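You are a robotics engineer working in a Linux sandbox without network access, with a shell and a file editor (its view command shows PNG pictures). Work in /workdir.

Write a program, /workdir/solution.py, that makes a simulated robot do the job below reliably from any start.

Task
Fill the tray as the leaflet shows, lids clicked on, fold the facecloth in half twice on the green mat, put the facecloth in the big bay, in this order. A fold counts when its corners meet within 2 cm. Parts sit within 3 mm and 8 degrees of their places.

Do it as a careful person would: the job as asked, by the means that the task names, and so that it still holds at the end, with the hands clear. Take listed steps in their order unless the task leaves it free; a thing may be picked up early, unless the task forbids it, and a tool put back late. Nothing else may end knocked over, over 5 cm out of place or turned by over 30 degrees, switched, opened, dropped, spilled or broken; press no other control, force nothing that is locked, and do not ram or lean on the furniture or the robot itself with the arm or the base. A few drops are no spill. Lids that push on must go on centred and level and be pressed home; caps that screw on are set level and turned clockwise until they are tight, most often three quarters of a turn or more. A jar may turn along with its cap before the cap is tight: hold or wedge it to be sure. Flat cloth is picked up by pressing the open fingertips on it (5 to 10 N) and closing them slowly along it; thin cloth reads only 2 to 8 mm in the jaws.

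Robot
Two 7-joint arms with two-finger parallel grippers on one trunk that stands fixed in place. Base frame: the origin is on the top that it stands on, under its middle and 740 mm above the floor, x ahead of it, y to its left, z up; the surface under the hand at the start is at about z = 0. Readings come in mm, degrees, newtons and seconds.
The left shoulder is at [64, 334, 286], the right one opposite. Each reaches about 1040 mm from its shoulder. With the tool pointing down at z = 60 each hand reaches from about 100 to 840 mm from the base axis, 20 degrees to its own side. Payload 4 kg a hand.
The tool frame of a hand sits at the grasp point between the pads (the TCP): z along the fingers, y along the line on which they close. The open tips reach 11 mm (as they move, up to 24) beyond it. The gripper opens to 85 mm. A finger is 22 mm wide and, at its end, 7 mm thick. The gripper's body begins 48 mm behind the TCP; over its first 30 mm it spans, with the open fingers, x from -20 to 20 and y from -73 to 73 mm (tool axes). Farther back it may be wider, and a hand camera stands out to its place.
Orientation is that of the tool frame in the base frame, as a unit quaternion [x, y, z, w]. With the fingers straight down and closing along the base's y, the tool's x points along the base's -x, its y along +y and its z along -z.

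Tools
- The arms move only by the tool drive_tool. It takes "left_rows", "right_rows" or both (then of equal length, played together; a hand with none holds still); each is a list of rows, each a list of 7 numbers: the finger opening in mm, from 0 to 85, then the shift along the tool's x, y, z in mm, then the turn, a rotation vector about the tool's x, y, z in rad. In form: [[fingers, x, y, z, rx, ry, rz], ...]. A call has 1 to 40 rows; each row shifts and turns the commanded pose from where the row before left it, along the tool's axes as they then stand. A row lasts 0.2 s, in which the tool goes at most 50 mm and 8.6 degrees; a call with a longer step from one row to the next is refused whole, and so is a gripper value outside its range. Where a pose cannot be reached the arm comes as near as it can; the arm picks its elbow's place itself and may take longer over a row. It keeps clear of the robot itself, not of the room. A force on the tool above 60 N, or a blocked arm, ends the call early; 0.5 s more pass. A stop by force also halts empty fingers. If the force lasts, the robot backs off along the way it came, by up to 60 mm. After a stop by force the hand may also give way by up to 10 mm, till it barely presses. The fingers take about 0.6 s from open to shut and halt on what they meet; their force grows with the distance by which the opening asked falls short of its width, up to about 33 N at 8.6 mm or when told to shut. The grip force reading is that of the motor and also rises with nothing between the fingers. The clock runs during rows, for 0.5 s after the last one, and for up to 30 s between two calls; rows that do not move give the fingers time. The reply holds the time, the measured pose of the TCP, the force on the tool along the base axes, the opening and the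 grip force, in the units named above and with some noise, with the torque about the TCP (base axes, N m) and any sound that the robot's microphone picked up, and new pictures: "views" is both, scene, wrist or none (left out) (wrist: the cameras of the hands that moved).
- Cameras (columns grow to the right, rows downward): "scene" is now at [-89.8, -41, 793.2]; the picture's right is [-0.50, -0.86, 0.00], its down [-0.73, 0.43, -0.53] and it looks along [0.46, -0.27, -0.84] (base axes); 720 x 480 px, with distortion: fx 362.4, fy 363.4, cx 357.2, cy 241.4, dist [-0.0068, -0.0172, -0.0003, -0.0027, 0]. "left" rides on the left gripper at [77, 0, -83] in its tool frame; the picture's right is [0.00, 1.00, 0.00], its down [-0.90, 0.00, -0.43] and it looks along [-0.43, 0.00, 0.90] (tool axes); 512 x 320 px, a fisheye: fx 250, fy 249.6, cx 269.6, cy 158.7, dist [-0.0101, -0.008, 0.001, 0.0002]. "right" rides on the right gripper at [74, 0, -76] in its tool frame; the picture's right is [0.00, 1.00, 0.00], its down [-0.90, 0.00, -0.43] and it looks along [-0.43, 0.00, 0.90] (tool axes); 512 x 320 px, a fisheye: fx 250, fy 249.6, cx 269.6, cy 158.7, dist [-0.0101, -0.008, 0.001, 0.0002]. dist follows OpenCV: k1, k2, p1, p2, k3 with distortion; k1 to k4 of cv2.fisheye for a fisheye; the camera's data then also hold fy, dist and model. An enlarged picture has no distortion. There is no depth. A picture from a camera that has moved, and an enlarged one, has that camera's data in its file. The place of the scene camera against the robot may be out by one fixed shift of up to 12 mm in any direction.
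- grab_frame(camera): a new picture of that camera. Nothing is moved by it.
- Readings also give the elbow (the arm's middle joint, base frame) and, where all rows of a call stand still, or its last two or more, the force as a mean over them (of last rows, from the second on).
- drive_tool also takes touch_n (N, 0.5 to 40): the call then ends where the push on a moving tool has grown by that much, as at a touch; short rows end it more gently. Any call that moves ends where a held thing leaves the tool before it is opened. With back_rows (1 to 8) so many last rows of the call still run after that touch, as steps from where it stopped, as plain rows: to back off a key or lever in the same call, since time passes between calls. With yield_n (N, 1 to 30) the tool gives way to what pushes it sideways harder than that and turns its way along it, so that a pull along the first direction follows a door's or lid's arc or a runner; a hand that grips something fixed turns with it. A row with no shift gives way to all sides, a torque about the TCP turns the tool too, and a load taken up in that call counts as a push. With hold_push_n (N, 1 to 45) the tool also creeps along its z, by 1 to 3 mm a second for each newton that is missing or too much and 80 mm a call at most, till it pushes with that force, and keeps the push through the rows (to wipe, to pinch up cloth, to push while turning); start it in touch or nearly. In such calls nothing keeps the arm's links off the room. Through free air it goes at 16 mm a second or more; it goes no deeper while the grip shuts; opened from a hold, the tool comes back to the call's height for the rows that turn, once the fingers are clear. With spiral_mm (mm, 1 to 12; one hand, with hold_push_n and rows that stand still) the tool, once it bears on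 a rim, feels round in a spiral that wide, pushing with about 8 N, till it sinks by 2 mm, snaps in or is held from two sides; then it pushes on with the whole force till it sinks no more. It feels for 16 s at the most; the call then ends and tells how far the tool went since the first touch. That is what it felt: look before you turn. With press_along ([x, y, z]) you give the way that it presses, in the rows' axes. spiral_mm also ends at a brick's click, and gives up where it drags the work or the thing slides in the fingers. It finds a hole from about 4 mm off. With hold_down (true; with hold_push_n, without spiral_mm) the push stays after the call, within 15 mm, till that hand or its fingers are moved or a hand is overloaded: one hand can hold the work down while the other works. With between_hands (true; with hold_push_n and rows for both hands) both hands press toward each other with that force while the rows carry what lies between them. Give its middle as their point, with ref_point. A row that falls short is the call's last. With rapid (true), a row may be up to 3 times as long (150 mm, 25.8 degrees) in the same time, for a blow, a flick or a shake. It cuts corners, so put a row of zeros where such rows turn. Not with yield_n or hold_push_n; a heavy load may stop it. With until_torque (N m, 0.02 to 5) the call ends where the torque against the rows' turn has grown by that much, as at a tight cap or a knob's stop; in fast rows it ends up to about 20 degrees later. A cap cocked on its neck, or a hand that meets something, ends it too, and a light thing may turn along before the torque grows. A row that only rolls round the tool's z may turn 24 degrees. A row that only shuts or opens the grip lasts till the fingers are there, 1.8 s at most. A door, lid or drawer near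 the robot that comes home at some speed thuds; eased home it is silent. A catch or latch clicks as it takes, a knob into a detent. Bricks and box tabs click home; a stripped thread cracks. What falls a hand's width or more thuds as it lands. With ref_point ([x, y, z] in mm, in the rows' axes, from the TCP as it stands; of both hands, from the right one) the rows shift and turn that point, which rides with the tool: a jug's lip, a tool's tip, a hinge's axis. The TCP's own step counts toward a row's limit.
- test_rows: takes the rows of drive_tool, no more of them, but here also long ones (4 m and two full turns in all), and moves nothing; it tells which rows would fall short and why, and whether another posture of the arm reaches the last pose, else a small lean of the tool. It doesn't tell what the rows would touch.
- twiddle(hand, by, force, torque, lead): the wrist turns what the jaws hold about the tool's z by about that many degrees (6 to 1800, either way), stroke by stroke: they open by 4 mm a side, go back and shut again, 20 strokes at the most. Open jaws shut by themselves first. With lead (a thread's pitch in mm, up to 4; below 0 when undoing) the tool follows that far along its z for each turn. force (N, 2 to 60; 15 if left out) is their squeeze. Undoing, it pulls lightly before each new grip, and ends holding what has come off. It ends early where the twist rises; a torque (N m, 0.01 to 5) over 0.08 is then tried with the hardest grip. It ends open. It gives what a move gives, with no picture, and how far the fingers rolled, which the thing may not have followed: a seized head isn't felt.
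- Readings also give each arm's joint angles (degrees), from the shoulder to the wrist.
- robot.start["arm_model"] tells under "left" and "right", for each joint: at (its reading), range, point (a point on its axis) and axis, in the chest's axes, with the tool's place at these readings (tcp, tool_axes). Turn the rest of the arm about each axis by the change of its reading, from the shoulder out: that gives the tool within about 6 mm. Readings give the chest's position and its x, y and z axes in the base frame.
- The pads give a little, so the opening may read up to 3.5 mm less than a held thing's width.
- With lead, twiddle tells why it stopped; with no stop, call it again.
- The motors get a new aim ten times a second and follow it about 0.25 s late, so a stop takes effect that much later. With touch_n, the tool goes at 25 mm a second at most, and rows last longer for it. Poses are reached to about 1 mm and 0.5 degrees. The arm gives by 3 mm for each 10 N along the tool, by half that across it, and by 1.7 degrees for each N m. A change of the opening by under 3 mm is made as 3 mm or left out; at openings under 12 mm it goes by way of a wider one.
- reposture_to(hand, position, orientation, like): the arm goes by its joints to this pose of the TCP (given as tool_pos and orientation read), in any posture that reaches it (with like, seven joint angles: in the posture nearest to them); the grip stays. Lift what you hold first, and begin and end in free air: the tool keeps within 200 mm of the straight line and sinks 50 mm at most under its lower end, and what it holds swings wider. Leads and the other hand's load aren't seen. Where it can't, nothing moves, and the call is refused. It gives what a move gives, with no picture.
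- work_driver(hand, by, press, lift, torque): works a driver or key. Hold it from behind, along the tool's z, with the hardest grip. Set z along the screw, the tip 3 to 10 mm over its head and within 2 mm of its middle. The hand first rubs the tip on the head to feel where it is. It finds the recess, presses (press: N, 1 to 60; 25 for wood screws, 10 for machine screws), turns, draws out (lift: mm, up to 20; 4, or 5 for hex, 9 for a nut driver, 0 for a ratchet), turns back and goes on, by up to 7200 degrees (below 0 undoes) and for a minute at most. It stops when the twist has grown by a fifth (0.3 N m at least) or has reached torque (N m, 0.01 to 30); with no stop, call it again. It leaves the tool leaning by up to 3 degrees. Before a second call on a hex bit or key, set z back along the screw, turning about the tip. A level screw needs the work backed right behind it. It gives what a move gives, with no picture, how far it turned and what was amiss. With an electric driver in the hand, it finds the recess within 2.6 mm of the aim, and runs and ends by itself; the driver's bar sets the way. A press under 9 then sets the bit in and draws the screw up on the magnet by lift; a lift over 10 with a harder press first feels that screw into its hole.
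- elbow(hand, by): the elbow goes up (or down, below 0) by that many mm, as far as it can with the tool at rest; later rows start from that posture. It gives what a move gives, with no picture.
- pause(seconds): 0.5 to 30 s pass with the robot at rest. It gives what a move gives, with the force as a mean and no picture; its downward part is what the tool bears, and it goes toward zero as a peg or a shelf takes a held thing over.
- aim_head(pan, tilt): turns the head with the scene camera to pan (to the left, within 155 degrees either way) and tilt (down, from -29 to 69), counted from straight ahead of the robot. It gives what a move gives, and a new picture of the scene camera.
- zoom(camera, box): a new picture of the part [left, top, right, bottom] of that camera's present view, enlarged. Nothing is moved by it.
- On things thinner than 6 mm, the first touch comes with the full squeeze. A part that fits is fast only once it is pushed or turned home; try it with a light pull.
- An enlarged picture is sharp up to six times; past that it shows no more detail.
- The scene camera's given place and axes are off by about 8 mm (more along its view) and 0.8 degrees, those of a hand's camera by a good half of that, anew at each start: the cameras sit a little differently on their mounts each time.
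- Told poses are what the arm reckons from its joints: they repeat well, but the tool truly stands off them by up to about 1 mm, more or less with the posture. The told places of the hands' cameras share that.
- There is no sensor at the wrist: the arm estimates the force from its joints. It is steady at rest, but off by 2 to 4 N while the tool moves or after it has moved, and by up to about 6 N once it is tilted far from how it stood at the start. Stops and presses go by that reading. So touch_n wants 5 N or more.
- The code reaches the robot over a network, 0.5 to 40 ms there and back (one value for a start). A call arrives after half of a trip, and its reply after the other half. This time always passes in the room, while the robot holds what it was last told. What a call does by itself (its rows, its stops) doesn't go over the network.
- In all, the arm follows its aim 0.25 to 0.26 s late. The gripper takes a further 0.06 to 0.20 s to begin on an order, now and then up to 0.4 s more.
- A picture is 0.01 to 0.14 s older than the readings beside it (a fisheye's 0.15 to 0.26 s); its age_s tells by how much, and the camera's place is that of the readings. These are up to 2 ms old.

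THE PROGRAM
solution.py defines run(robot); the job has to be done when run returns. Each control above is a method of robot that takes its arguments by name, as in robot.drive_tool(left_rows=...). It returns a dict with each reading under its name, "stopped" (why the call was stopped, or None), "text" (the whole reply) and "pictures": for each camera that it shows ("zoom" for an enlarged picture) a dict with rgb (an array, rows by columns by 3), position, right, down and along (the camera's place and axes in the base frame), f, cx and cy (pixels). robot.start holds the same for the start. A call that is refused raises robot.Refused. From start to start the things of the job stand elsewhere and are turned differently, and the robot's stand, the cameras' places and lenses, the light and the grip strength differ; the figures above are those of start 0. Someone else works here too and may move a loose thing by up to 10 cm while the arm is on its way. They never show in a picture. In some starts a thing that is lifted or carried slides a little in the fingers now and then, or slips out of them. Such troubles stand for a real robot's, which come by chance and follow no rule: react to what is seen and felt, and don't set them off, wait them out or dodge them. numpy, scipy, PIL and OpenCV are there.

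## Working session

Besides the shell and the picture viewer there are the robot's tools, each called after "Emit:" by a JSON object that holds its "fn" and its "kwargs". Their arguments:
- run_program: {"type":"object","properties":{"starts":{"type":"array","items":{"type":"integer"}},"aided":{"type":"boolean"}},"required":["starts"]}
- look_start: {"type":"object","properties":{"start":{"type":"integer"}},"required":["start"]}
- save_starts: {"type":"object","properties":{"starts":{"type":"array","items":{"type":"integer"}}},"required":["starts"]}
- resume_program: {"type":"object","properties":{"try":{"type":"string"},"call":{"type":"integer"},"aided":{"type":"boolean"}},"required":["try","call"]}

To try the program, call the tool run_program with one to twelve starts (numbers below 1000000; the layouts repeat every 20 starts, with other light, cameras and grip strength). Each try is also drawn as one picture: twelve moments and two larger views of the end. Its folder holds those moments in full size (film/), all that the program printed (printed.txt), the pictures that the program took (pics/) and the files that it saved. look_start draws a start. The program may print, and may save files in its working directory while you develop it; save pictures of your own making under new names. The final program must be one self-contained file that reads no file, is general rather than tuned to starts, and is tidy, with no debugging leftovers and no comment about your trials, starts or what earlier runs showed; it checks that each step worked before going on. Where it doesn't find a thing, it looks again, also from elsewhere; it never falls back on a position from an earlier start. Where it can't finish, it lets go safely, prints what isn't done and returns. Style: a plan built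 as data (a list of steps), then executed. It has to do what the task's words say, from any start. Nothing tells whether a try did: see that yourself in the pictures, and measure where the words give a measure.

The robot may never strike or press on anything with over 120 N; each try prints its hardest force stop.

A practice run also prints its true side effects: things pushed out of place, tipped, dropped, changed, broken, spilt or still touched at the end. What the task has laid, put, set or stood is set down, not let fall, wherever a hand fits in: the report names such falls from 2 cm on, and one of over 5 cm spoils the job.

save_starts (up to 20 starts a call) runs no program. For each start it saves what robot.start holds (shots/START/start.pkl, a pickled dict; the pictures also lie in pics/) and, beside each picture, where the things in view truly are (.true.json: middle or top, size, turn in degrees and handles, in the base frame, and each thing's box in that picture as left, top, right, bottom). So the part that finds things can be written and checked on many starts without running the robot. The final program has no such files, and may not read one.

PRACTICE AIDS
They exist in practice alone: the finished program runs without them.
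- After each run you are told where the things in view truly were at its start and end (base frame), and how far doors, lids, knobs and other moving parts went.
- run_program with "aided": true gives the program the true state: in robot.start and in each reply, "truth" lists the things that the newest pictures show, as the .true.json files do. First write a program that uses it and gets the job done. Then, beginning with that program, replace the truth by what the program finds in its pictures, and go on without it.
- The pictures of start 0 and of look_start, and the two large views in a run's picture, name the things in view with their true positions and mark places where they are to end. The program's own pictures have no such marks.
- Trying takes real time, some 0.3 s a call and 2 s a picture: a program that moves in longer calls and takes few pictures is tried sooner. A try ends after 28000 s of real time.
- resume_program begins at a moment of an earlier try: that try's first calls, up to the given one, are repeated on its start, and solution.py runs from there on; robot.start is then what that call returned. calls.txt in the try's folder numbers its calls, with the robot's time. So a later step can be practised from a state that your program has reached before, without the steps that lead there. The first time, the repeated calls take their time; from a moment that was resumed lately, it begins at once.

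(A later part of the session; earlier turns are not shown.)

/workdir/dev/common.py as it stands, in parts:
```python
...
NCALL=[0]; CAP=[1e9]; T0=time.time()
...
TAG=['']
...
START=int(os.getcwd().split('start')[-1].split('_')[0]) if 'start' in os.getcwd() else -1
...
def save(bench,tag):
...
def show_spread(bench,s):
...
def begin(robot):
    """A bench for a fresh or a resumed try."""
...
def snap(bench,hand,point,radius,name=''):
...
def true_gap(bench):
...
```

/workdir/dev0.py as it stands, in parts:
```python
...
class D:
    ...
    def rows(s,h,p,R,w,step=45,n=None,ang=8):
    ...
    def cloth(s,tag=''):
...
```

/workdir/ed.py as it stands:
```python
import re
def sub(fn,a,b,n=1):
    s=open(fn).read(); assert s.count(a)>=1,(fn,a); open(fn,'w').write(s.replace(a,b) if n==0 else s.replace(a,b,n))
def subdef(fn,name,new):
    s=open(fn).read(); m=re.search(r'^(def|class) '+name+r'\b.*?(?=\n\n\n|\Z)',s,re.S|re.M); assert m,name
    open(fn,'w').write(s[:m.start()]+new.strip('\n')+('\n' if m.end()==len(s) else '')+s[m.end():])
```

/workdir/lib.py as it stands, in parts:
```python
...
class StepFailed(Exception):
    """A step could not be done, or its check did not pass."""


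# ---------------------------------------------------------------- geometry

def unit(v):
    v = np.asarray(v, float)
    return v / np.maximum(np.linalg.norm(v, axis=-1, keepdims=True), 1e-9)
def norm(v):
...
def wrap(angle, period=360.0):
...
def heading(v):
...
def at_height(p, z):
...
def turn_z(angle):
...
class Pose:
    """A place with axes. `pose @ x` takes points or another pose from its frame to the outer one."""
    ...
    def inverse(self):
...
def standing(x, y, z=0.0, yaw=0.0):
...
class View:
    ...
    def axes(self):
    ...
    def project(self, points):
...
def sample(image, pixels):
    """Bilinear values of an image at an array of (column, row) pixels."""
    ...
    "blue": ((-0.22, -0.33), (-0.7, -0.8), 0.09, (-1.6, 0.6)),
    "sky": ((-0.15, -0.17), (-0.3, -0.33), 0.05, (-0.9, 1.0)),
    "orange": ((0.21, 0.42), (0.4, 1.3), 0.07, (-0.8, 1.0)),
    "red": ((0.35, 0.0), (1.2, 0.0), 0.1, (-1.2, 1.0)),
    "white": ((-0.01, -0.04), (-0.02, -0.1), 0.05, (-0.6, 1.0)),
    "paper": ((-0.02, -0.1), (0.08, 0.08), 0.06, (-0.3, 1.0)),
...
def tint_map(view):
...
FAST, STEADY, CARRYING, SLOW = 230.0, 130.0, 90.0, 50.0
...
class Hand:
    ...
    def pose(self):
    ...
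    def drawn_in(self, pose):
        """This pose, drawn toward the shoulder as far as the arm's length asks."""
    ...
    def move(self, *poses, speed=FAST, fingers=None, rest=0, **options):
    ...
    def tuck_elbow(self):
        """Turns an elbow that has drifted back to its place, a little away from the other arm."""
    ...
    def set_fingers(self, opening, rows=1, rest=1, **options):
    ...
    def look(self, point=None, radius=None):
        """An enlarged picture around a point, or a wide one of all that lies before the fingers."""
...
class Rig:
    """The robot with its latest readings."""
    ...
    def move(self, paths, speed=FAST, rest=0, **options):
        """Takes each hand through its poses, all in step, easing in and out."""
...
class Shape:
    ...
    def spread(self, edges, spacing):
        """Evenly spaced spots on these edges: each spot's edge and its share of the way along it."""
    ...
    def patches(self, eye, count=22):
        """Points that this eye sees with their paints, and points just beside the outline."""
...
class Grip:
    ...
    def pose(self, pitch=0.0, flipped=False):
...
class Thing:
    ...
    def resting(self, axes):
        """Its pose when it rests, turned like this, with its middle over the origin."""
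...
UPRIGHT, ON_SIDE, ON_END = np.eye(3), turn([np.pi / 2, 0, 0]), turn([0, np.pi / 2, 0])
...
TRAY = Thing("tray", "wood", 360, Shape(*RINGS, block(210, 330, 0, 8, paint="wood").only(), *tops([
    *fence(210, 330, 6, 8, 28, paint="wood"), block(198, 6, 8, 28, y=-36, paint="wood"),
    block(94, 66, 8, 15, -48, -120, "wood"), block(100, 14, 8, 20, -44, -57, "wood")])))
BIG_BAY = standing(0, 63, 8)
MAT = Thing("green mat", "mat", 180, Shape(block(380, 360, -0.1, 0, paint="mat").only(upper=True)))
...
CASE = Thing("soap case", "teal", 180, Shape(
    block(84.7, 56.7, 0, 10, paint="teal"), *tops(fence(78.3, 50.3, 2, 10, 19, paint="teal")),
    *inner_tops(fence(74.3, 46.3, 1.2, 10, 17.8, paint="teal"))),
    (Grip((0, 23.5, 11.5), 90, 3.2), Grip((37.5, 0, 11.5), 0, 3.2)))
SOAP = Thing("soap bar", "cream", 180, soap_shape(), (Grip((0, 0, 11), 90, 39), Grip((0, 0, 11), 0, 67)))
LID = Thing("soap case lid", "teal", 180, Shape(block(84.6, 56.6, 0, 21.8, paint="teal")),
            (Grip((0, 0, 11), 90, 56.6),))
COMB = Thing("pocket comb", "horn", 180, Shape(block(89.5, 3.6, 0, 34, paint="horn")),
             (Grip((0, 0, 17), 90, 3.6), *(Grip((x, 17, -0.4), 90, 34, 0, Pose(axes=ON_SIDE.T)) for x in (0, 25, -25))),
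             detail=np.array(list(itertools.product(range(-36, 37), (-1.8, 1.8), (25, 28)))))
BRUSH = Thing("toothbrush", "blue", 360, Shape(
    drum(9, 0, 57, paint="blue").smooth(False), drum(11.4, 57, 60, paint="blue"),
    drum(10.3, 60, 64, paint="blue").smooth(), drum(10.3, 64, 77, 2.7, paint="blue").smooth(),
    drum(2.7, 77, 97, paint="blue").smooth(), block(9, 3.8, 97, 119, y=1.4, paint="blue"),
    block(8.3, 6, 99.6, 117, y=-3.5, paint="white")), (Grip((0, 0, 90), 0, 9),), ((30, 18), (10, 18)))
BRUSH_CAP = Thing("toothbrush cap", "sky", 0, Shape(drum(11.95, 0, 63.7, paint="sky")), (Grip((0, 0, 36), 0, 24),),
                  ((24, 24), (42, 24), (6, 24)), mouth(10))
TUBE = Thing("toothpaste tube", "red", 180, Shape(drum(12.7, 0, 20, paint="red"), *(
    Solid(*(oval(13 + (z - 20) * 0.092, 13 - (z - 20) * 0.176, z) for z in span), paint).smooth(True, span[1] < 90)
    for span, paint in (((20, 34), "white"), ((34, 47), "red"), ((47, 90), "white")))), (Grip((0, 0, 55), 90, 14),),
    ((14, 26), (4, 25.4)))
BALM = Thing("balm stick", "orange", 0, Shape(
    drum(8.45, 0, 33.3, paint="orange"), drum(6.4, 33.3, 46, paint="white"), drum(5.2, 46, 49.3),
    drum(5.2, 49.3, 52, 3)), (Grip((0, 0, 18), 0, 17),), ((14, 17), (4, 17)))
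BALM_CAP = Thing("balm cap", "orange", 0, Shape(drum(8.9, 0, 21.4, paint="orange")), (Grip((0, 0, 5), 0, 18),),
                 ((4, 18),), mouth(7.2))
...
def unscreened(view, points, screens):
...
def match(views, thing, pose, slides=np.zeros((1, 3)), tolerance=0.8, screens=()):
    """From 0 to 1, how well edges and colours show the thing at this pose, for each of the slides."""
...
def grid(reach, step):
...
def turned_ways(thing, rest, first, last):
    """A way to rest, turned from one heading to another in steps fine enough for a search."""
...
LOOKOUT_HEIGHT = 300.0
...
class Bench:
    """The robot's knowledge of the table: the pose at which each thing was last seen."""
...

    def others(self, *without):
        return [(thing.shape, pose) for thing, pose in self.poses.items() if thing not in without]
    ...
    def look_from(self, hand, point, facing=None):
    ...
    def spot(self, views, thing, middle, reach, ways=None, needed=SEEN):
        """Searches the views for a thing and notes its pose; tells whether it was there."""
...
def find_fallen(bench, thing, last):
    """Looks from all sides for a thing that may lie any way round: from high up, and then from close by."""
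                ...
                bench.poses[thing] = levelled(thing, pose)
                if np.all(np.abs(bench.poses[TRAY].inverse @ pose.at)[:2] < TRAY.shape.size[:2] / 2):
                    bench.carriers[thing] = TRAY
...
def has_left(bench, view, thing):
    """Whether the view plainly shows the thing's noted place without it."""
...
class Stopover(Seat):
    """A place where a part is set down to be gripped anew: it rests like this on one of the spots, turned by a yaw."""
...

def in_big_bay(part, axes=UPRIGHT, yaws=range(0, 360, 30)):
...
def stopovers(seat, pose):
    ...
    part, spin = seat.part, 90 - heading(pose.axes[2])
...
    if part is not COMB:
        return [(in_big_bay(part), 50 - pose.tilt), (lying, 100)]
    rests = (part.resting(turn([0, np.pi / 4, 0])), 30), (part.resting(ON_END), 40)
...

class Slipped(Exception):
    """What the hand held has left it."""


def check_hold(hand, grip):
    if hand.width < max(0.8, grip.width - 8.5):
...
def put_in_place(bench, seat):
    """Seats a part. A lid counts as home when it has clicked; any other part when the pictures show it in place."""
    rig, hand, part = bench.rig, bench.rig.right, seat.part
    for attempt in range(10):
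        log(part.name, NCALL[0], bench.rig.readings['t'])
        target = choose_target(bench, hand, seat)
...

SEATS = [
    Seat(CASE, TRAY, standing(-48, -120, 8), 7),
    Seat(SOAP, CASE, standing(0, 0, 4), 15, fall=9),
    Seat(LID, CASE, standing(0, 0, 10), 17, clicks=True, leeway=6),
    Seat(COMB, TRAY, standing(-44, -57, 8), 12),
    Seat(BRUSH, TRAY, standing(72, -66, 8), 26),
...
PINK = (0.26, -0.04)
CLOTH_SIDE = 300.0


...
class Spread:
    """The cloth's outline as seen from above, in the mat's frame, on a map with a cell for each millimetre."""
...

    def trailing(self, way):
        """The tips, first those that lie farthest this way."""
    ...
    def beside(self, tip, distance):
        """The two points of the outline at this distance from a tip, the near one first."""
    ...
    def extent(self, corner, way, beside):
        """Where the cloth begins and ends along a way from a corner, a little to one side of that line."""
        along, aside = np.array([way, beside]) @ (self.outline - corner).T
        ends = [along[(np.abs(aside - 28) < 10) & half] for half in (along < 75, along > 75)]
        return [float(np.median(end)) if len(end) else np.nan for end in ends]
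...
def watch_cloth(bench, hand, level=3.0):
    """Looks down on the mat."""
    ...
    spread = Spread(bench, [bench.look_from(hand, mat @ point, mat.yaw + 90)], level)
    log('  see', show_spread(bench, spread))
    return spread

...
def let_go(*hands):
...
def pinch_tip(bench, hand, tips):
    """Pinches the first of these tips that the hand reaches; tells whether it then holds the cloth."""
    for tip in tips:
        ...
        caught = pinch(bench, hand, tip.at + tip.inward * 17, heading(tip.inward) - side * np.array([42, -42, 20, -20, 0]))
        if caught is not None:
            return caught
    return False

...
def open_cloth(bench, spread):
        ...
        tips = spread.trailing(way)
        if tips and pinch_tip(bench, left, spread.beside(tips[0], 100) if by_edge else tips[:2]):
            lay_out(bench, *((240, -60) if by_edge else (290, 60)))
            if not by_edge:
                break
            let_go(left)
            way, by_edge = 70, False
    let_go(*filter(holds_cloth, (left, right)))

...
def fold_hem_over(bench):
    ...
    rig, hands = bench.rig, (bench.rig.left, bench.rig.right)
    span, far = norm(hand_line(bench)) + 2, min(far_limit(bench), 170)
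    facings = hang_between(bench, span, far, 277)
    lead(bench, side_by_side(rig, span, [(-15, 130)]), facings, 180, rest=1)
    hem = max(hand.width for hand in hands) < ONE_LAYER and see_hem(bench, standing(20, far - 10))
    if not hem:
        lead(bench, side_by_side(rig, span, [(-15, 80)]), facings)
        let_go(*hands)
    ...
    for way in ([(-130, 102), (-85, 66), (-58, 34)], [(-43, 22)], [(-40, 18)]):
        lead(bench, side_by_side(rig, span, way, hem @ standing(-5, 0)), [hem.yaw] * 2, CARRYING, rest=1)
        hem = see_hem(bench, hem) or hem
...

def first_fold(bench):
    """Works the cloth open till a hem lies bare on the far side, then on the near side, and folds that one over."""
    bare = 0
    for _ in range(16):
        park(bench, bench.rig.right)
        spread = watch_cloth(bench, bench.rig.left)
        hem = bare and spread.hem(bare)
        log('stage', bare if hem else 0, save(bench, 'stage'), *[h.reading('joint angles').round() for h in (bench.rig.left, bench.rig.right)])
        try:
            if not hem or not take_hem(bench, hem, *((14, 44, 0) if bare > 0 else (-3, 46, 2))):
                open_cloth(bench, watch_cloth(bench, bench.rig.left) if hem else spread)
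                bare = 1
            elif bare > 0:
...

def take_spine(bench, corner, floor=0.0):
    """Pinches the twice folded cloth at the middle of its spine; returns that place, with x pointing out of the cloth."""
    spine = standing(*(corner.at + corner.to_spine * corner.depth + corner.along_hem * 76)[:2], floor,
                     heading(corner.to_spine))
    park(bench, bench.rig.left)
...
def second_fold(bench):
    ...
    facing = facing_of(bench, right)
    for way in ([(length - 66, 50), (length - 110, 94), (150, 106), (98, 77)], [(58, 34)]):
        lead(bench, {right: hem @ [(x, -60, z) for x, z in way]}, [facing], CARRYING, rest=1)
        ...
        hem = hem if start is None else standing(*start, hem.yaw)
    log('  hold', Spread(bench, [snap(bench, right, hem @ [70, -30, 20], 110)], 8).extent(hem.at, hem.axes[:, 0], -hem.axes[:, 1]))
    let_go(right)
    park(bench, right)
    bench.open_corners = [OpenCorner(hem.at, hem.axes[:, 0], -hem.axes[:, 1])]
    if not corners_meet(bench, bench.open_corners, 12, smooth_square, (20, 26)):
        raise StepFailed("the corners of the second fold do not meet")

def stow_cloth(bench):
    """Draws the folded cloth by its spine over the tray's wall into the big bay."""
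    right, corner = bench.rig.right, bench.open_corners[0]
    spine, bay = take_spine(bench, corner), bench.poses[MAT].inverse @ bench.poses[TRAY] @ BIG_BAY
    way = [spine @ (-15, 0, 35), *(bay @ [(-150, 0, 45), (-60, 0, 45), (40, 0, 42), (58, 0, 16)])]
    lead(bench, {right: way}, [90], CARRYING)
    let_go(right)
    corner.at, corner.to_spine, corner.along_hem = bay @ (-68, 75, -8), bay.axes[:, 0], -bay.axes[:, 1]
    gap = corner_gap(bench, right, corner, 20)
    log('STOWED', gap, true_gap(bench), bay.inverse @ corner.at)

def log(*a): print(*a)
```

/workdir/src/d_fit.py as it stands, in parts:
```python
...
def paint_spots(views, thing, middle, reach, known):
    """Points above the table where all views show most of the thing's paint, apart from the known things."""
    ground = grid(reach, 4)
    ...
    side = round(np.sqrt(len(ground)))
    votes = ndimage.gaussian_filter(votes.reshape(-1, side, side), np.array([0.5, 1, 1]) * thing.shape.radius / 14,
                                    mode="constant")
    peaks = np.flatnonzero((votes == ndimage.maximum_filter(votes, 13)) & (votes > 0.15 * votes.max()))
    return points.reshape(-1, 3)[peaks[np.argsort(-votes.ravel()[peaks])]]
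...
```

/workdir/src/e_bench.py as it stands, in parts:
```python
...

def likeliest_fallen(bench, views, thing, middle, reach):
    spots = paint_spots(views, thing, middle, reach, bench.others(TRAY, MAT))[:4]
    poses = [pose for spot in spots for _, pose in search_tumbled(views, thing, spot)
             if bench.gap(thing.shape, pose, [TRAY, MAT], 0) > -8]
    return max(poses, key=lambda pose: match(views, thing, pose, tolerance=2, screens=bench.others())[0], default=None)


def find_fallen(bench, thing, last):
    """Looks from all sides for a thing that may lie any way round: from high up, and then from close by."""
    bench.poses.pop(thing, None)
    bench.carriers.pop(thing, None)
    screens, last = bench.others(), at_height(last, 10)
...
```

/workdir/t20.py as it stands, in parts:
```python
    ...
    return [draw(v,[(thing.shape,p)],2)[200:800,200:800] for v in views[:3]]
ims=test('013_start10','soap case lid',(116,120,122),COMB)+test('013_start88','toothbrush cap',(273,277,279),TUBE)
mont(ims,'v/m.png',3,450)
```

```bash
cd /workdir; sed -n 95,118p runs/013_start10/log.txt | cut -c1-150; cat > a.py <<'E'
from t9 import *
ims=[]
for run in ('013_start10','013_start2'):
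  b=bench_at(run,'toothpaste tube'); P=b.poses[TRAY]@SEATS[6].place
  V=[v for v in load(run) if v.tag=='toothpaste tube']
  for v in (V[-8:-6]+V[-10:-8] if run=='013_start10' else V[-2:]):
    ins,pa,bes=TUBE.shape.patches(P.inverse@v.eye,31); seen=unscreened(v,P@ins,b.others(TUBE))
    print(v.n,v.side,match([v],TUBE,P,screens=b.others(TUBE)),[(p,np.percentile(sample(tint_map(v),v.project(P@ins[seen&(pa==p)])),[20,50,80],axis=0).T.round(2).tolist()) for p in set(pa[seen])])
    ims.append(draw(v,[(TUBE.shape,P)]))
mont(ims,'v/m.png',3,480)
E
python3 a.py | sed 's/np.str_//g'
```

```text
  in hand 9.2 0.26 0.54 d[-22.7 1.1 10.8] r[-0.9 -9.2 -0.1] TRUE[-0.1 1.6 0.6] yaw 1 tilt 4/9
  measure tray 0.69 d[0.1 -0.3 -0.] r[-0. -0. 0.] TRUE[-0.5 -1.7 -0.] yaw -0 tilt 0/0
  tray 0.72 d[0.1 -0.3 -0.] r[-0. -0. 0.]
  in hand 9.2 0.34 0.36 d[0.3 1.1 -1.] r[-0.8 -1.5 -0.2] TRUE[-0.8 0.3 1.] yaw 0 tilt 7/2
  measure tray 0.68 d[-0. 0.4 -0.] r[0. -0. -0.] TRUE[-0.5 -1.3 -0.] yaw -0 tilt 0/0
  tray 0.75 d[-0. 0.4 -0.] r[0. -0. -0.]
  down True 0.0 [-0.1 -0.2 2.5] [-1.2 1.2 0.6] 0
  down True 0.0 [0.2 -0.5 2.5] [-2.1 0.4 0.7] 0
  down True 0.0 [0.3 -0.4 2.6] [-1.4 0.2 0.9] 0
  in hand 9.2 0.36 0.36 d[0.4 1. 1.4] r[-0.2 0.5 -0.5] TRUE[0.3 -0.8 0.3] yaw 0 tilt 8/1
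  measure tray 0.68 d[0.1 -0.1 -0.] r[-0. -0. -0.] TRUE[-0.5 -1.4 -0.] yaw -0 tilt 0/0
  tray 0.73 d[0.1 -0.1 -0.] r[-0. -0. -0.]
  down True 0.0 [0. 0.5 1.5] [0.2 0.2 1.5] 0
toothpaste tube 226 365.9
  plan 27.29 False
  measure toothpaste tube 0.25 d[4.3 -0.2 0.4] r[-0.1 0.3 -1.] TRUE[-0.2 -1.1 0.4] yaw -0 tilt 0/0
spot toothpaste tube 0.18 0.17 0.16 0.15 TRUE[-63.7 -30.3 -0.] yaw -81 tilt 0/0
spot toothpaste tube 0.53 0.45 0.21 0.21 0.25 TRUE[0.3 -0.7 0.] yaw 0 tilt 0/0
toothpaste tube 241 391.1
  plan 27.37 False
  MOVED toothpaste tube TRUE[0.3 -0.7 0.] yaw 0 tilt 0/0
spot toothpaste tube 0.17 0.17 0.16 0.17 0.18 TRUE[-63.7 -26.5 0.] yaw -34 tilt 0/0
spot toothpaste tube 0.23 0.16 0.23 0.18 0.22 TRUE[-221.7 228.2 -8.] yaw -36 tilt 0/0
FAILED the toothpaste tube was not found again
241 right [0.04] [(('white'), [[0.14, 0.16, 0.19], [0.17, 0.2, 0.25], [-0.55, -0.11, -0.01]]), (('red'), [[0.15, 0.16, 0.22], [0.15, 0.19, 0.3], [-0.83, -0.38, -0.3]])]
243 right [0.41] [(('white'), [[-0.15, -0.05, -0.03], [-0.16, -0.07, -0.02], [-0.15, -0.05, -0.03]]), (('red'), [[-0.12, -0.08, -0.05], [-0.14, -0.12, -0.11], [-0.41, -0.33, -0.24]])]
237 right [0.] [(('white'), [[-0.03, -0.02, 0.13], [-0.09, -0.07, 0.09], [-1.35, -1.33, -1.21]]), (('red'), [[-0.02, 0.34, 0.36], [-0.06, 0.49, 0.61], [-1.33, -0.98, -0.92]])]
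239 right [0.04] [(('white'), [[0.14, 0.15, 0.22], [0.17, 0.2, 0.33], [-0.9, -0.17, 0.09]]), (('red'), [[0.15, 0.19, 0.22], [0.14, 0.24, 0.33], [-0.6, -0.27, -0.13]])]
236 right [0.43] [(('white'), [[0.01, 0.04, 0.1], [-0.01, 0.01, 0.03], [-0.22, -0.04, 0.03]]), (('red'), [[0.52, 0.66, 0.78], [0.16, 0.19, 0.24], [-0.82, -0.35, -0.28]])]
238 right [0.37] [(('white'), [[0.03, 0.06, 0.16], [-0.03, 0.02, 0.07], [-0.24, 0.01, 0.1]]), (('red'), [[0.21, 0.38, 0.45], [0.14, 0.18, 0.2], [-0.4, -0.26, -0.13]])]
```

View /workdir/v/m.png

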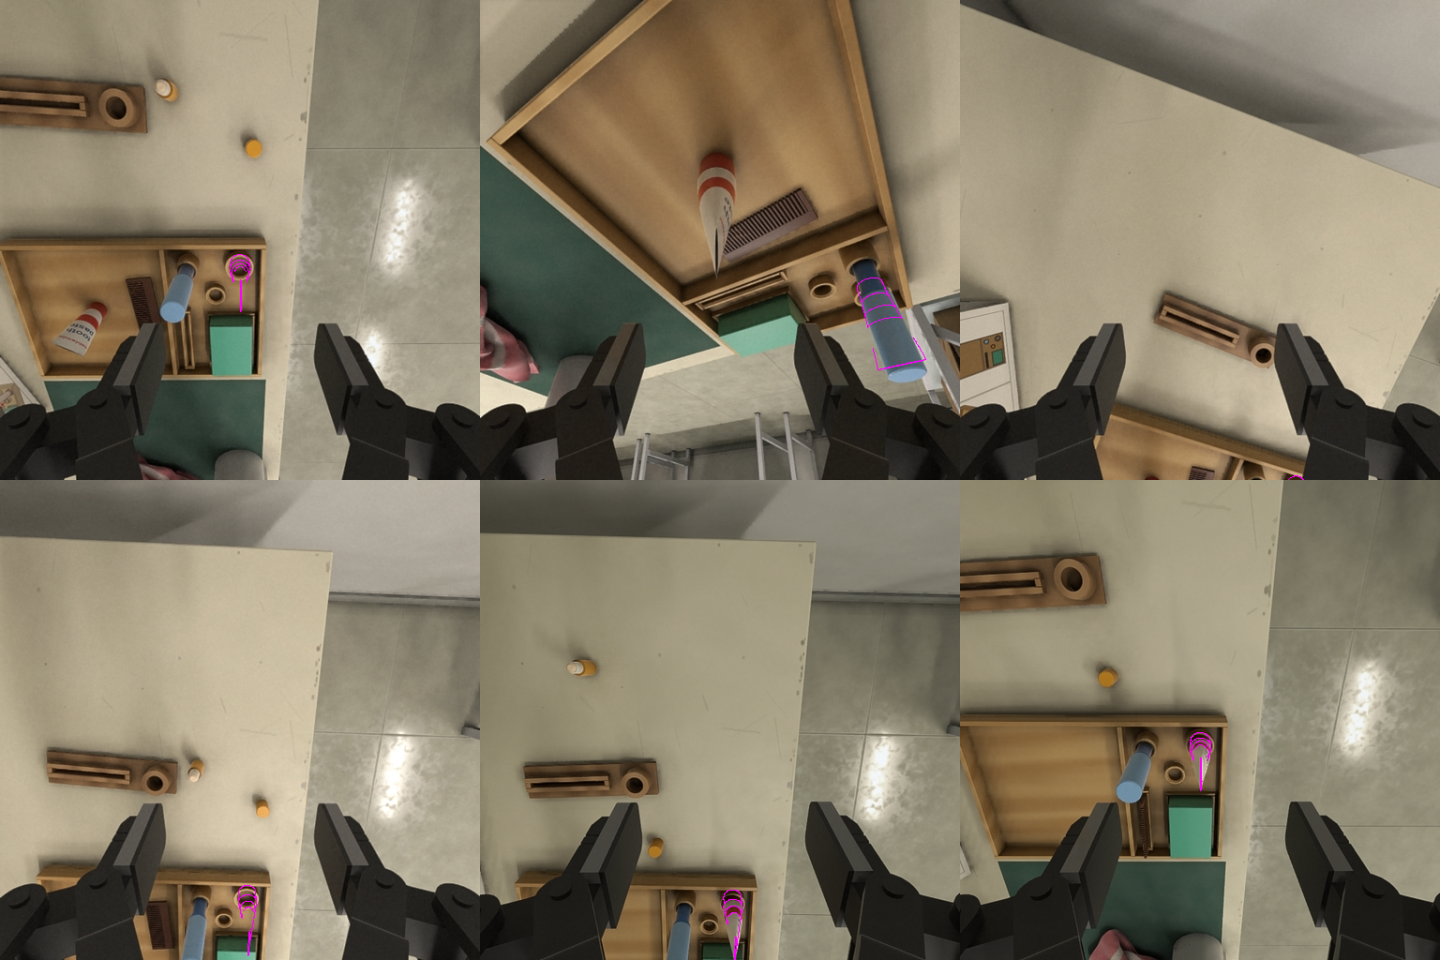

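```bash
cd /workdir && cat > a.py <<'E'
from ed import *
p='src/a_pictures.py'
sub(p,'"red": ((0.35, 0.0), (1.2, 0.0), 0.1,','"red": ((0.4, 0.09), (1.2, 0.06), 0.12,')
sub(p,'"white": ((-0.01, -0.04), (-0.02, -0.1), 0.05,','"white": ((0.12, 0.08), (-0.03, -0.1), 0.05,')
sub(p,'"sky": ((-0.15, -0.17)','"sky": ((-0.12, -0.15)')
f='src/f_parts.py'
subdef(f,'in_big_bay','''
def in_big_bay(part, axes=UPRIGHT, yaws=range(0, 360, 30), spots=((0, 0), (-40, -40), (30, 30))):
    return Stopover(part, TRAY, BIG_BAY, 12, fall=4, leeway=7, rest=part.resting(axes), yaws=yaws, spots=spots)
''')
sub(f,'''    lying = in_big_bay(part, ON_SIDE @ turn_z(spin if part.girths else spin - wrap(spin, 180)), range(90, 181, 30))
''','''    on_side = ON_SIDE @ turn_z(spin if part.girths else spin - wrap(spin, 180))
    lying = in_big_bay(part, on_side, range(60, 121, 15), ((30, 30),))
''')
sub(f,'''        return [(in_big_bay(part), 50 - pose.tilt), (lying, 100)]''','''        return [(in_big_bay(part), 50 - pose.tilt), *[(lying, 100)] * (pose.tilt > 45)]''')
sub(f,'''SEATS = [''','''def check_tray(bench):
    """Looks down on the tray: where it stands now, and whether all that was seated in it is still there."""
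    hand, tray = bench.rig.right, bench.poses[TRAY]
    hand.fingers = 85.0
    views = [bench.look_from(hand, tray @ [x, y, LOOKOUT_HEIGHT], tray.yaw + facing)
             for x, y, facing in ((20, -90, -50), (40, 0, 40))]
    if not bench.spot(views, TRAY, tray.at, 130, turned_ways(TRAY, Pose(), tray.yaw - 25, tray.yaw + 25)):
        raise StepFailed("the tray was not found again")
    for seat in SEATS:
        log('  check', seat.part.name, *[match([v], seat.part, bench.poses[seat.part], grid(4, 2), 2, bench.others(seat.part, TRAY)).max() for v in views])
        if all(has_left(bench, view, seat.part) for view in views):
            raise StepFailed(f"the {seat.part.name} has left its place")


SEATS = [''')
g='src/g_cloth.py'
sub(g,'''    def trailing(''','''    def rough_hem(self):
        """The two far tips, left first, of a cloth that lies mostly open; or None."""
        if self.area < 0.6 * CLOTH_SIDE ** 2 or not self.tips:
            return None
        left, right = (self.trailing(way)[0] for way in (135, 45))
        return (left, right) if 210 < norm(right.at - left.at) < 320 and abs(heading(right.at - left.at)) < 55 else None

    def trailing(''')
sub(g,'np.abs(aside - 28) < 10','np.abs(aside - np.percentile(aside, 10) - 28) < 10')
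sub(g,'''        if tips and pinch_tip(bench, left, spread.beside(tips[0], 100) if by_edge else tips[:2]):
            lay_out(bench, *((240, -60) if by_edge else (290, 60)))
            if not by_edge:
                break
            let_go(left)
            way, by_edge = 70, False
''','''        if tips and by_edge:
            tips = [*spread.beside(tips[0], 100), *spread.beside(tips[0], 60)]
        caught = pinch_tip(bench, left, tips if by_edge else tips[:2])
        if caught is None:
            way, by_edge = draw_out(bench, right), True
        elif caught:
            lay_out(bench, *((240, -60) if by_edge else (290, 60)))
            if not by_edge:
                break
            let_go(left)
            way, by_edge = 70, False
''')
sub(g,'''        if caught is not None:
            return caught
    return False''','''        if caught is not None:
            return caught
    return None''')
sub(g,'tells whether it then holds the cloth."""','tells whether it then holds the cloth, or None."""')
sub(g,'''    bare = 0
    for _ in range(16):''','''    if bench.open_corners:
        fetch_cloth(bench)
    bare = rough = 0
    for _ in range(30):''')
sub(g,'''        log('stage', bare''','''        if not hem and rough < 2:
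            hem, bare, rough = spread.rough_hem(), 1, rough + 1
        log('stage', rough, bare''')
sub(g,'''if hem else spread)
                bare = 1''','''if hem else spread)
                bare, rough = 1, 0''')
sub(g,'''    log('  see', show_spread(bench, spread))
''','''    log('  see', show_spread(bench, spread))
''')
sub(g,'''        spread = watch_cloth(bench, bench.rig.left)
        hem = bare''','''        spread = watch_cloth(bench, bench.rig.left)
        bench.rig.left.tuck_elbow()
        hem = bare''')
sub(g,'''def first_fold(''','''def fetch_cloth(bench):
    """Takes a cloth that was folded or stowed amiss by its top layer, and draws it out over the mat."""
    right, mat = bench.rig.right, bench.poses[MAT]
    park(bench, bench.rig.left)
    for _ in range(3):
        right.fingers = 85.0
        middle = Spread(bench, [bench.look_from(right, mat @ [150, 70, 420], mat.yaw + 90)], 15).outline.mean(0)
        for point in middle + sorted(grid(30, 30), key=norm):
            point[2] = BIG_BAY.at[2] * bench.is_over_tray(mat @ point)
            caught = pinch(bench, right, point, [0, 90], 30)
            if caught is not None:
                break
        if caught:
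            draw_out(bench, right)
            let_go(right)
            return


def first_fold(''')
sub(g,'min(far_limit(bench), 170)','min(far_limit(bench), 162)')
sub(g,'[(-15, 130)]','[(-23, 130)]')
sub(g,'[(-15, 80)]','[(-23, 80)]')
sub(g,'hem @ standing(-5, 0)','hem @ standing(-6.5, 0)')
sub(g,'(150, 106), (98, 77)], [(58, 34)]','(150, 106), (96, 77)], [(56.5, 34)]')
sub(g,'smooth_square, (20, 26)','smooth_square, (17, 18)')
sub(g,"    log('  hold', Spread(bench, [snap(bench, right, hem @ [70, -30, 20], 110)], 8).extent(hem.at, hem.axes[:, 0], -hem.axes[:, 1]))\n","")
subdef(g,'stow_cloth','''
def stow_cloth(bench):
    """Draws the folded cloth by its spine over the tray's wall into the big bay."""
    right, corner = bench.rig.right, bench.open_corners[0]
    spine, bay = take_spine(bench, corner), bench.poses[MAT].inverse @ bench.poses[TRAY] @ BIG_BAY
    way = [spine @ (-15, 0, 35), *(bay @ [(-150, 0, 45), (-60, 0, 45), (35, 0, 42), (52, 0, 16)])]
    lead(bench, {right: way}, [90 + bay.yaw], CARRYING)
    let_go(right)
    corner.at, corner.to_spine, corner.along_hem = bay @ (-74, 78, -8), bay.axes[:, 0], -bay.axes[:, 1]
    gap = corner_gap(bench, right, corner, 20)
    outline = bay.inverse @ Spread(bench, [right.look(bench.poses[MAT] @ bay.at, 170)], 28).outline
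    log('STOWED', gap, true_gap(bench), outline.min(0), outline.max(0))
    if np.any(np.abs(outline[:, :2]) > BIG_BAY_SIZE / 2 + 8):
        raise StepFailed("the facecloth does not lie within the big bay")
    if gap > CORNERS_MEET:
        raise StepFailed("the facecloth's corners do not meet in the big bay")
''')
sub(g,'CLOTH_SIDE = 300.0','CLOTH_SIDE = 300.0\nCORNERS_MEET = 19.0')
sub(g,'def take_spine(bench, corner, floor=0.0)','def take_spine(bench, corner)')
sub(g,'''[:2], floor,
                     heading''','''[:2], 0,
                     heading''')
sub('src/c_shapes.py','BIG_BAY = standing(0, 63, 8)','BIG_BAY, BIG_BAY_SIZE = standing(0, 63, 8), np.array([198.0, 192.0])')
e='src/e_bench.py'
sub(e,'''    def others(''','''    def is_over_tray(self, point):
        return bool(np.all(np.abs(self.poses[TRAY].inverse @ point)[:2] < TRAY.shape.size[:2] / 2))

    def others(''')
sub(e,'if np.all(np.abs(bench.poses[TRAY].inverse @ pose.at)[:2] < TRAY.shape.size[:2] / 2):','if bench.is_over_tray(pose.at):')
sub(f,'''class Slipped(Exception):
    """What the hand held has left it."""


''','')
sub('src/a_base.py','''check did not pass."""
''','''check did not pass."""


class Slipped(StepFailed):
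    def __init__(self):
        super().__init__("what the hand held has left it")
''')
open('src/h_plan.py','w').write('''

# ---------------------------------------------------------------- the plan

@dataclass(frozen=True)
class Step:
    """If its action fails, the plan goes on from `back` steps before it, `retries` times at most."""
    name: str
    action: object
    back: int = 0
    retries: int = 1


def clear_hands(bench):
    """Sets down what the hands still hold, and takes them away from the work."""
    hand = bench.rig.right
    if MAT in bench.poses:
        put_cloth_down(bench)
        for either in (hand, hand.other):
            park(bench, either)
        return
    if hand.width > hand.fingers + 1.5:
        hand.move(Pose(at_height(hand.pose.at, 25), hand.pose.axes), speed=SLOW, touch_n=6)
        hand.set_fingers(min(hand.width + 12, 85))
    hand.move(hand.drawn_in(Pose(at_height(hand.pose.at, 240), hand.pose.axes)), speed=STEADY)


PLAN = [
    Step("find the tray", find_tray),
    Step("find the leaflet", find_leaflet),
    Step("find the parts", find_parts),
    Step("set the left camera on the tray", post_watcher),
    *(Step(f"put the {seat.part.name} in its place", functools.partial(put_in_place, seat=seat)) for seat in SEATS),
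    Step("check the filled tray", check_tray),
    Step("find the green mat", find_mat),
    Step("fold the facecloth in half", first_fold),
    Step("fold it in half again", second_fold, back=1, retries=4),
    Step("find the big bay", check_tray),
    Step("put the facecloth in the big bay", stow_cloth, back=3, retries=3),
    Step("check the packed tray", check_tray),
]


def run(robot):
    bench = Bench(Rig(robot))
    failures, done = [0] * len(PLAN), 0
    while done < len(PLAN):
        step = PLAN[done]
        try:
            log('STEP', step.name, NCALL[0], bench.rig.readings['t'], time.time() - T0, save(bench, step.name), TAG.__setitem__(0, step.name))
            step.action(bench)
            done += 1
        except StepFailed as reason:
            print(f"Could not {step.name}: {reason}.")
            log('FAILED', reason)
            failures[done] += 1
            if failures[done] > step.retries:
                break
            done -= step.back
            with contextlib.suppress(StepFailed):
                clear_hands(bench)
    with contextlib.suppress(StepFailed):
        clear_hands(bench)
    print("Not done: " + "; ".join(step.name for step in PLAN[done:]) + "." if PLAN[done:] else "The job is done.")
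    log('END', bench.rig.readings['t'], time.time() - T0)
''')
sub(f,'''    for attempt in range(10):
        log(part.name''','''    if part not in bench.poses:
        find_fallen(bench, part, hand.pose.at)
    for attempt in range(10):
        log(part.name''')
open('dev/e15.py','w').write('''
# forced drops, to practise the recovery
CAP[0]=3000
_rng=np.random.default_rng(START+7); _dropped=set(); _travel=Bench.travel; _drive=Rig.drive; _armed=[False]
DROPS={0:(CASE,COMB,BRUSH_CAP,BALM),1:(SOAP,BRUSH,BALM_CAP,BALM),2:(LID,COMB,TUBE,BALM_CAP)}[START%3]
def _dtravel(self,hand,goal,load=None,*a,**k):
    if load and load[0] in DROPS and load[0] not in _dropped:
        _dropped.add(load[0]); _armed[0]=True
    return _travel(self,hand,goal,load,*a,**k)
def _ddrive(self,rows,**o):
    if not _armed[0]: return _drive(self,rows,**o)
    _armed[0]=False; h=self.right; r=[list(x) for x in rows[h]]; k=int(_rng.uniform(.15,1)*len(r)); r=r[:k+1]
    for x in r[-2:]: x[0]=min(h.width+12,85)
    _drive(self,{h:r}); h.fingers=r[-1][0]; log('  DROP at',k,len(rows[h])); raise Slipped
Bench.travel=_dtravel; Rig.drive=_ddrive
def run(robot):
    bench=begin(robot); bad=[]
    try:
        for f in (find_tray,find_leaflet,find_parts,post_watcher):
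            TAG[0]=f.__name__; f(bench); log(f.__name__,bench.rig.readings['t'],time.time()-T0)
        for s in SEATS:
            TAG[0]=s.part.name; save(bench,s.part.name)
            if s.base in bad: continue
            try: put_in_place(bench,s); log('DONE',s.part.name,time.time()-T0)
            except TimeoutError: raise
            except Exception as e: log('FAILED',e if isinstance(e,StepFailed) else traceback.format_exc()[-500:]); bad.append(s.part); clear_hands(bench)
        if not bad: check_tray(bench)
    except Exception: log(traceback.format_exc()[-400:])
    log('END',bench.rig.readings['t'],time.time()-T0)
''')
E
python3 a.py; python3 build.py dev/e15.py; python3 lint.py; cat > a.py <<'E'
from t9 import *
import lib
lib.terr=lambda *a:''; lib.NCALL=[0]
for run,tag,ns,thing,at in (('013_start10','soap case lid',(120,122),COMB,(380,-480,0)),('013_start88','toothbrush cap',(277,279),TUBE,(350,-620,0)),('013_start88','toothbrush cap',(277,279),BRUSH_CAP,(400,-590,0)),('013_start88','toothbrush cap',(277,279),LID,(300,-550,0))):
    b=bench_at(run,tag); V={v.n:v for v in load(run)}; lib.look_round=lambda *a:[V[n] for n in ns]
    t0=time.time()
    try: find_fallen(b,thing,np.array(at,float)); p=b.poses[thing]; print(p@thing.shape.middle,p.axes[:,2],time.time()-t0)
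    except StepFailed as e: print(e)
E
python3 a.py
```

```text
  busy 0.0050 0.0050
  fallen pocket comb 0.4476858550207782  [ 7.52  7.64 -4.4 ] 0
[ 410.05 -485.54   -4.4 ] [0.38 0.47 0.8 ] 6.0554327964782715
  fallen toothpaste tube 0.6837358281138497  [  42.23 -130.15   43.54] 0
[ 338.3  -605.93   43.51] [-0.58  0.71  0.4 ] 9.396718740463257
  busy 0.0050 0.0050
  fallen toothbrush cap 0.3610157819822186  [49.82 -6.3  11.99] 0
[ 431.29 -523.76   11.98] [-0.44 -0.88  0.16] 7.267211675643921
  fallen soap case lid 0.5413261736490593  [-177.14 -129.31  -11.86] 0
[ 183.87 -450.1   -11.86] [ 0.59 -0.15  0.79] 11.064701557159424
```

```bash
cd /workdir && cat > b.py <<'E'
from ed import *
e='src/e_bench.py'
subdef(e,'likeliest_fallen','''
def likeliest_fallen(bench, views, thing, middle, reach):
    """The pose that fits the views best among those that are above the table and not another thing's; or None."""
    def is_free(pose):
        taken = (place @ shape.middle for shape, place in bench.others(TRAY, MAT))
        return (pose @ thing.shape.corners)[:, 2].min() > -6 and all(norm(pose @ thing.shape.middle - p) > 4 for p in taken)

    spots = paint_spots(views, thing, middle, reach, bench.others(TRAY, MAT))[:4]
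    poses = [pose for spot in spots for _, pose in search_tumbled(views, thing, spot) if is_free(pose)]
    return max(poses, key=lambda pose: match(views, thing, pose, tolerance=2, screens=bench.others())[0], default=None)
''')
d='src/d_fit.py'
sub(d,'''    votes = ndimage.gaussian_filter(votes.reshape(-1, side, side), np.array([0.5, 1, 1]) * thing.shape.radius / 14,
                                    mode="constant")
''','''    near, around = (ndimage.gaussian_filter(votes.reshape(-1, side, side), np.array([0.5, k, k]) * thing.shape.radius / 14,
                                            mode=("constant", "nearest", "nearest")) for k in (1, 2))
    votes = near - 1.3 * around
''')
sub(d,"where all views show most of the thing's paint,","where all views show a patch of the thing's paint,")
E
python3 b.py;python3 build.py dev/e15.py; python3 lint.py; python3 a.py
```

```text
  busy 0.0142 0.0130
  fallen pocket comb 0.6538986956764435  [ 8.17 -0.82  8.53] 0
[ 404.52 -491.97    9.8 ] [0.64 0.77 0.  ] 6.586498737335205
  fallen toothpaste tube 0.6833666652768191  [  42.24 -130.06   43.61] 0
[ 338.37 -605.87   43.57] [-0.58  0.71  0.4 ] 8.83138656616211
  busy 0.0050 0.0474
  fallen toothbrush cap 0.6246558359578933  [ 65.72 -71.87 100.71] 0
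[ 396.13 -581.37  100.68] [-0.28  0.04 -0.96] 9.46550989151001
  fallen soap case lid 0.7350434556574859  [ -47.14 -120.19   30.05] 0
[ 282.19 -535.65   30.03] [-0.02 -0.01  1.  ] 26.70614194869995
```

```bash
cd /workdir && ls && wc -l src/* solution.py && cat dev/e15.py && cat src/h_plan.py
```

```text
__pycache__
a.py
b.py
build.py
cl.py
cl.sh
dev
dev0.py
ed.py
fitdims.py
g_cloth_old.py
lib.py
lint.py
m1.py
mock.py
mont.py
mounts.pkl
off.py
pics
runs
shots
solution.py
src
src_bak_029
start0
t1.py
t10.py
t11.py
t12.py
t13.py
t14.py
t15.py
t16.py
t17.py
t18.py
t19.py
t2.py
t20.py
t21.py
t3.py
t4.py
t5.py
t6.py
t7.py
t8.py
t9.py
truth.py
v
   113 src/a_base.py
   113 src/a_pictures.py
   200 src/b_robot.py
   287 src/c_shapes.py
   327 src/d_fit.py
   318 src/e_bench.py
   396 src/f_parts.py
   633 src/g_cloth.py
    65 src/h_plan.py
  2571 solution.py
  5023 total

# forced drops, to practise the recovery
CAP[0]=3000
_rng=np.random.default_rng(START+7); _dropped=set(); _travel=Bench.travel; _drive=Rig.drive; _armed=[False]
DROPS={0:(CASE,COMB,BRUSH_CAP,BALM),1:(SOAP,BRUSH,BALM_CAP,BALM),2:(LID,COMB,TUBE,BALM_CAP)}[START%3]
def _dtravel(self,hand,goal,load=None,*a,**k):
    if load and load[0] in DROPS and load[0] not in _dropped:
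        _dropped.add(load[0]); _armed[0]=True
    return _travel(self,hand,goal,load,*a,**k)
def _ddrive(self,rows,**o):
    if not _armed[0]: return _drive(self,rows,**o)
    _armed[0]=False; h=self.right; r=[list(x) for x in rows[h]]; k=int(_rng.uniform(.15,1)*len(r)); r=r[:k+1]
    for x in r[-2:]: x[0]=min(h.width+12,85)
    _drive(self,{h:r}); h.fingers=r[-1][0]; log('  DROP at',k,len(rows[h])); raise Slipped
Bench.travel=_dtravel; Rig.drive=_ddrive
def run(robot):
    bench=begin(robot); bad=[]
    try:
        for f in (find_tray,find_leaflet,find_parts,post_watcher):
            TAG[0]=f.__name__; f(bench); log(f.__name__,bench.rig.readings['t'],time.time()-T0)
        for s in SEATS:
            TAG[0]=s.part.name; save(bench,s.part.name)
            if s.base in bad: continue
            try: put_in_place(bench,s); log('DONE',s.part.name,time.time()-T0)
            except TimeoutError: raise
            except Exception as e: log('FAILED',e if isinstance(e,StepFailed) else traceback.format_exc()[-500:]); bad.append(s.part); clear_hands(bench)
        if not bad: check_tray(bench)
    except Exception: log(traceback.format_exc()[-400:])
    log('END',bench.rig.readings['t'],time.time()-T0)


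# ---------------------------------------------------------------- the plan

@dataclass(frozen=True)
class Step:
    """If its action fails, the plan goes on from `back` steps before it, `retries` times at most."""
    name: str
    action: object
    back: int = 0
    retries: int = 1


def clear_hands(bench):
    """Sets down what the hands still hold, and takes them away from the work."""
    hand = bench.rig.right
    if MAT in bench.poses:
        put_cloth_down(bench)
        for either in (hand, hand.other):
            park(bench, either)
        return
    if hand.width > hand.fingers + 1.5:
        hand.move(Pose(at_height(hand.pose.at, 25), hand.pose.axes), speed=SLOW, touch_n=6)
        hand.set_fingers(min(hand.width + 12, 85))
    hand.move(hand.drawn_in(Pose(at_height(hand.pose.at, 240), hand.pose.axes)), speed=STEADY)


PLAN = [
    Step("find the tray", find_tray),
    Step("find the leaflet", find_leaflet),
    Step("find the parts", find_parts),
    Step("set the left camera on the tray", post_watcher),
    *(Step(f"put the {seat.part.name} in its place", functools.partial(put_in_place, seat=seat)) for seat in SEATS),
    Step("check the filled tray", check_tray),
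    Step("find the green mat", find_mat),
    Step("fold the facecloth in half", first_fold),
    Step("fold it in half again", second_fold, back=1, retries=4),
    Step("find the big bay", check_tray),
    Step("put the facecloth in the big bay", stow_cloth, back=3, retries=3),
    Step("check the packed tray", check_tray),
]


def run(robot):
    bench = Bench(Rig(robot))
    failures, done = [0] * len(PLAN), 0
    while done < len(PLAN):
        step = PLAN[done]
        try:
            log('STEP', step.name, NCALL[0], bench.rig.readings['t'], time.time() - T0, save(bench, step.name), TAG.__setitem__(0, step.name))
            step.action(bench)
            done += 1
        except StepFailed as reason:
            print(f"Could not {step.name}: {reason}.")
            log('FAILED', reason)
            failures[done] += 1
            if failures[done] > step.retries:
                break
            done -= step.back
            with contextlib.suppress(StepFailed):
                clear_hands(bench)
    with contextlib.suppress(StepFailed):
        clear_hands(bench)
    print("Not done: " + "; ".join(step.name for step in PLAN[done:]) + "." if PLAN[done:] else "The job is done.")
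    log('END', bench.rig.readings['t'], time.time() - T0)
```

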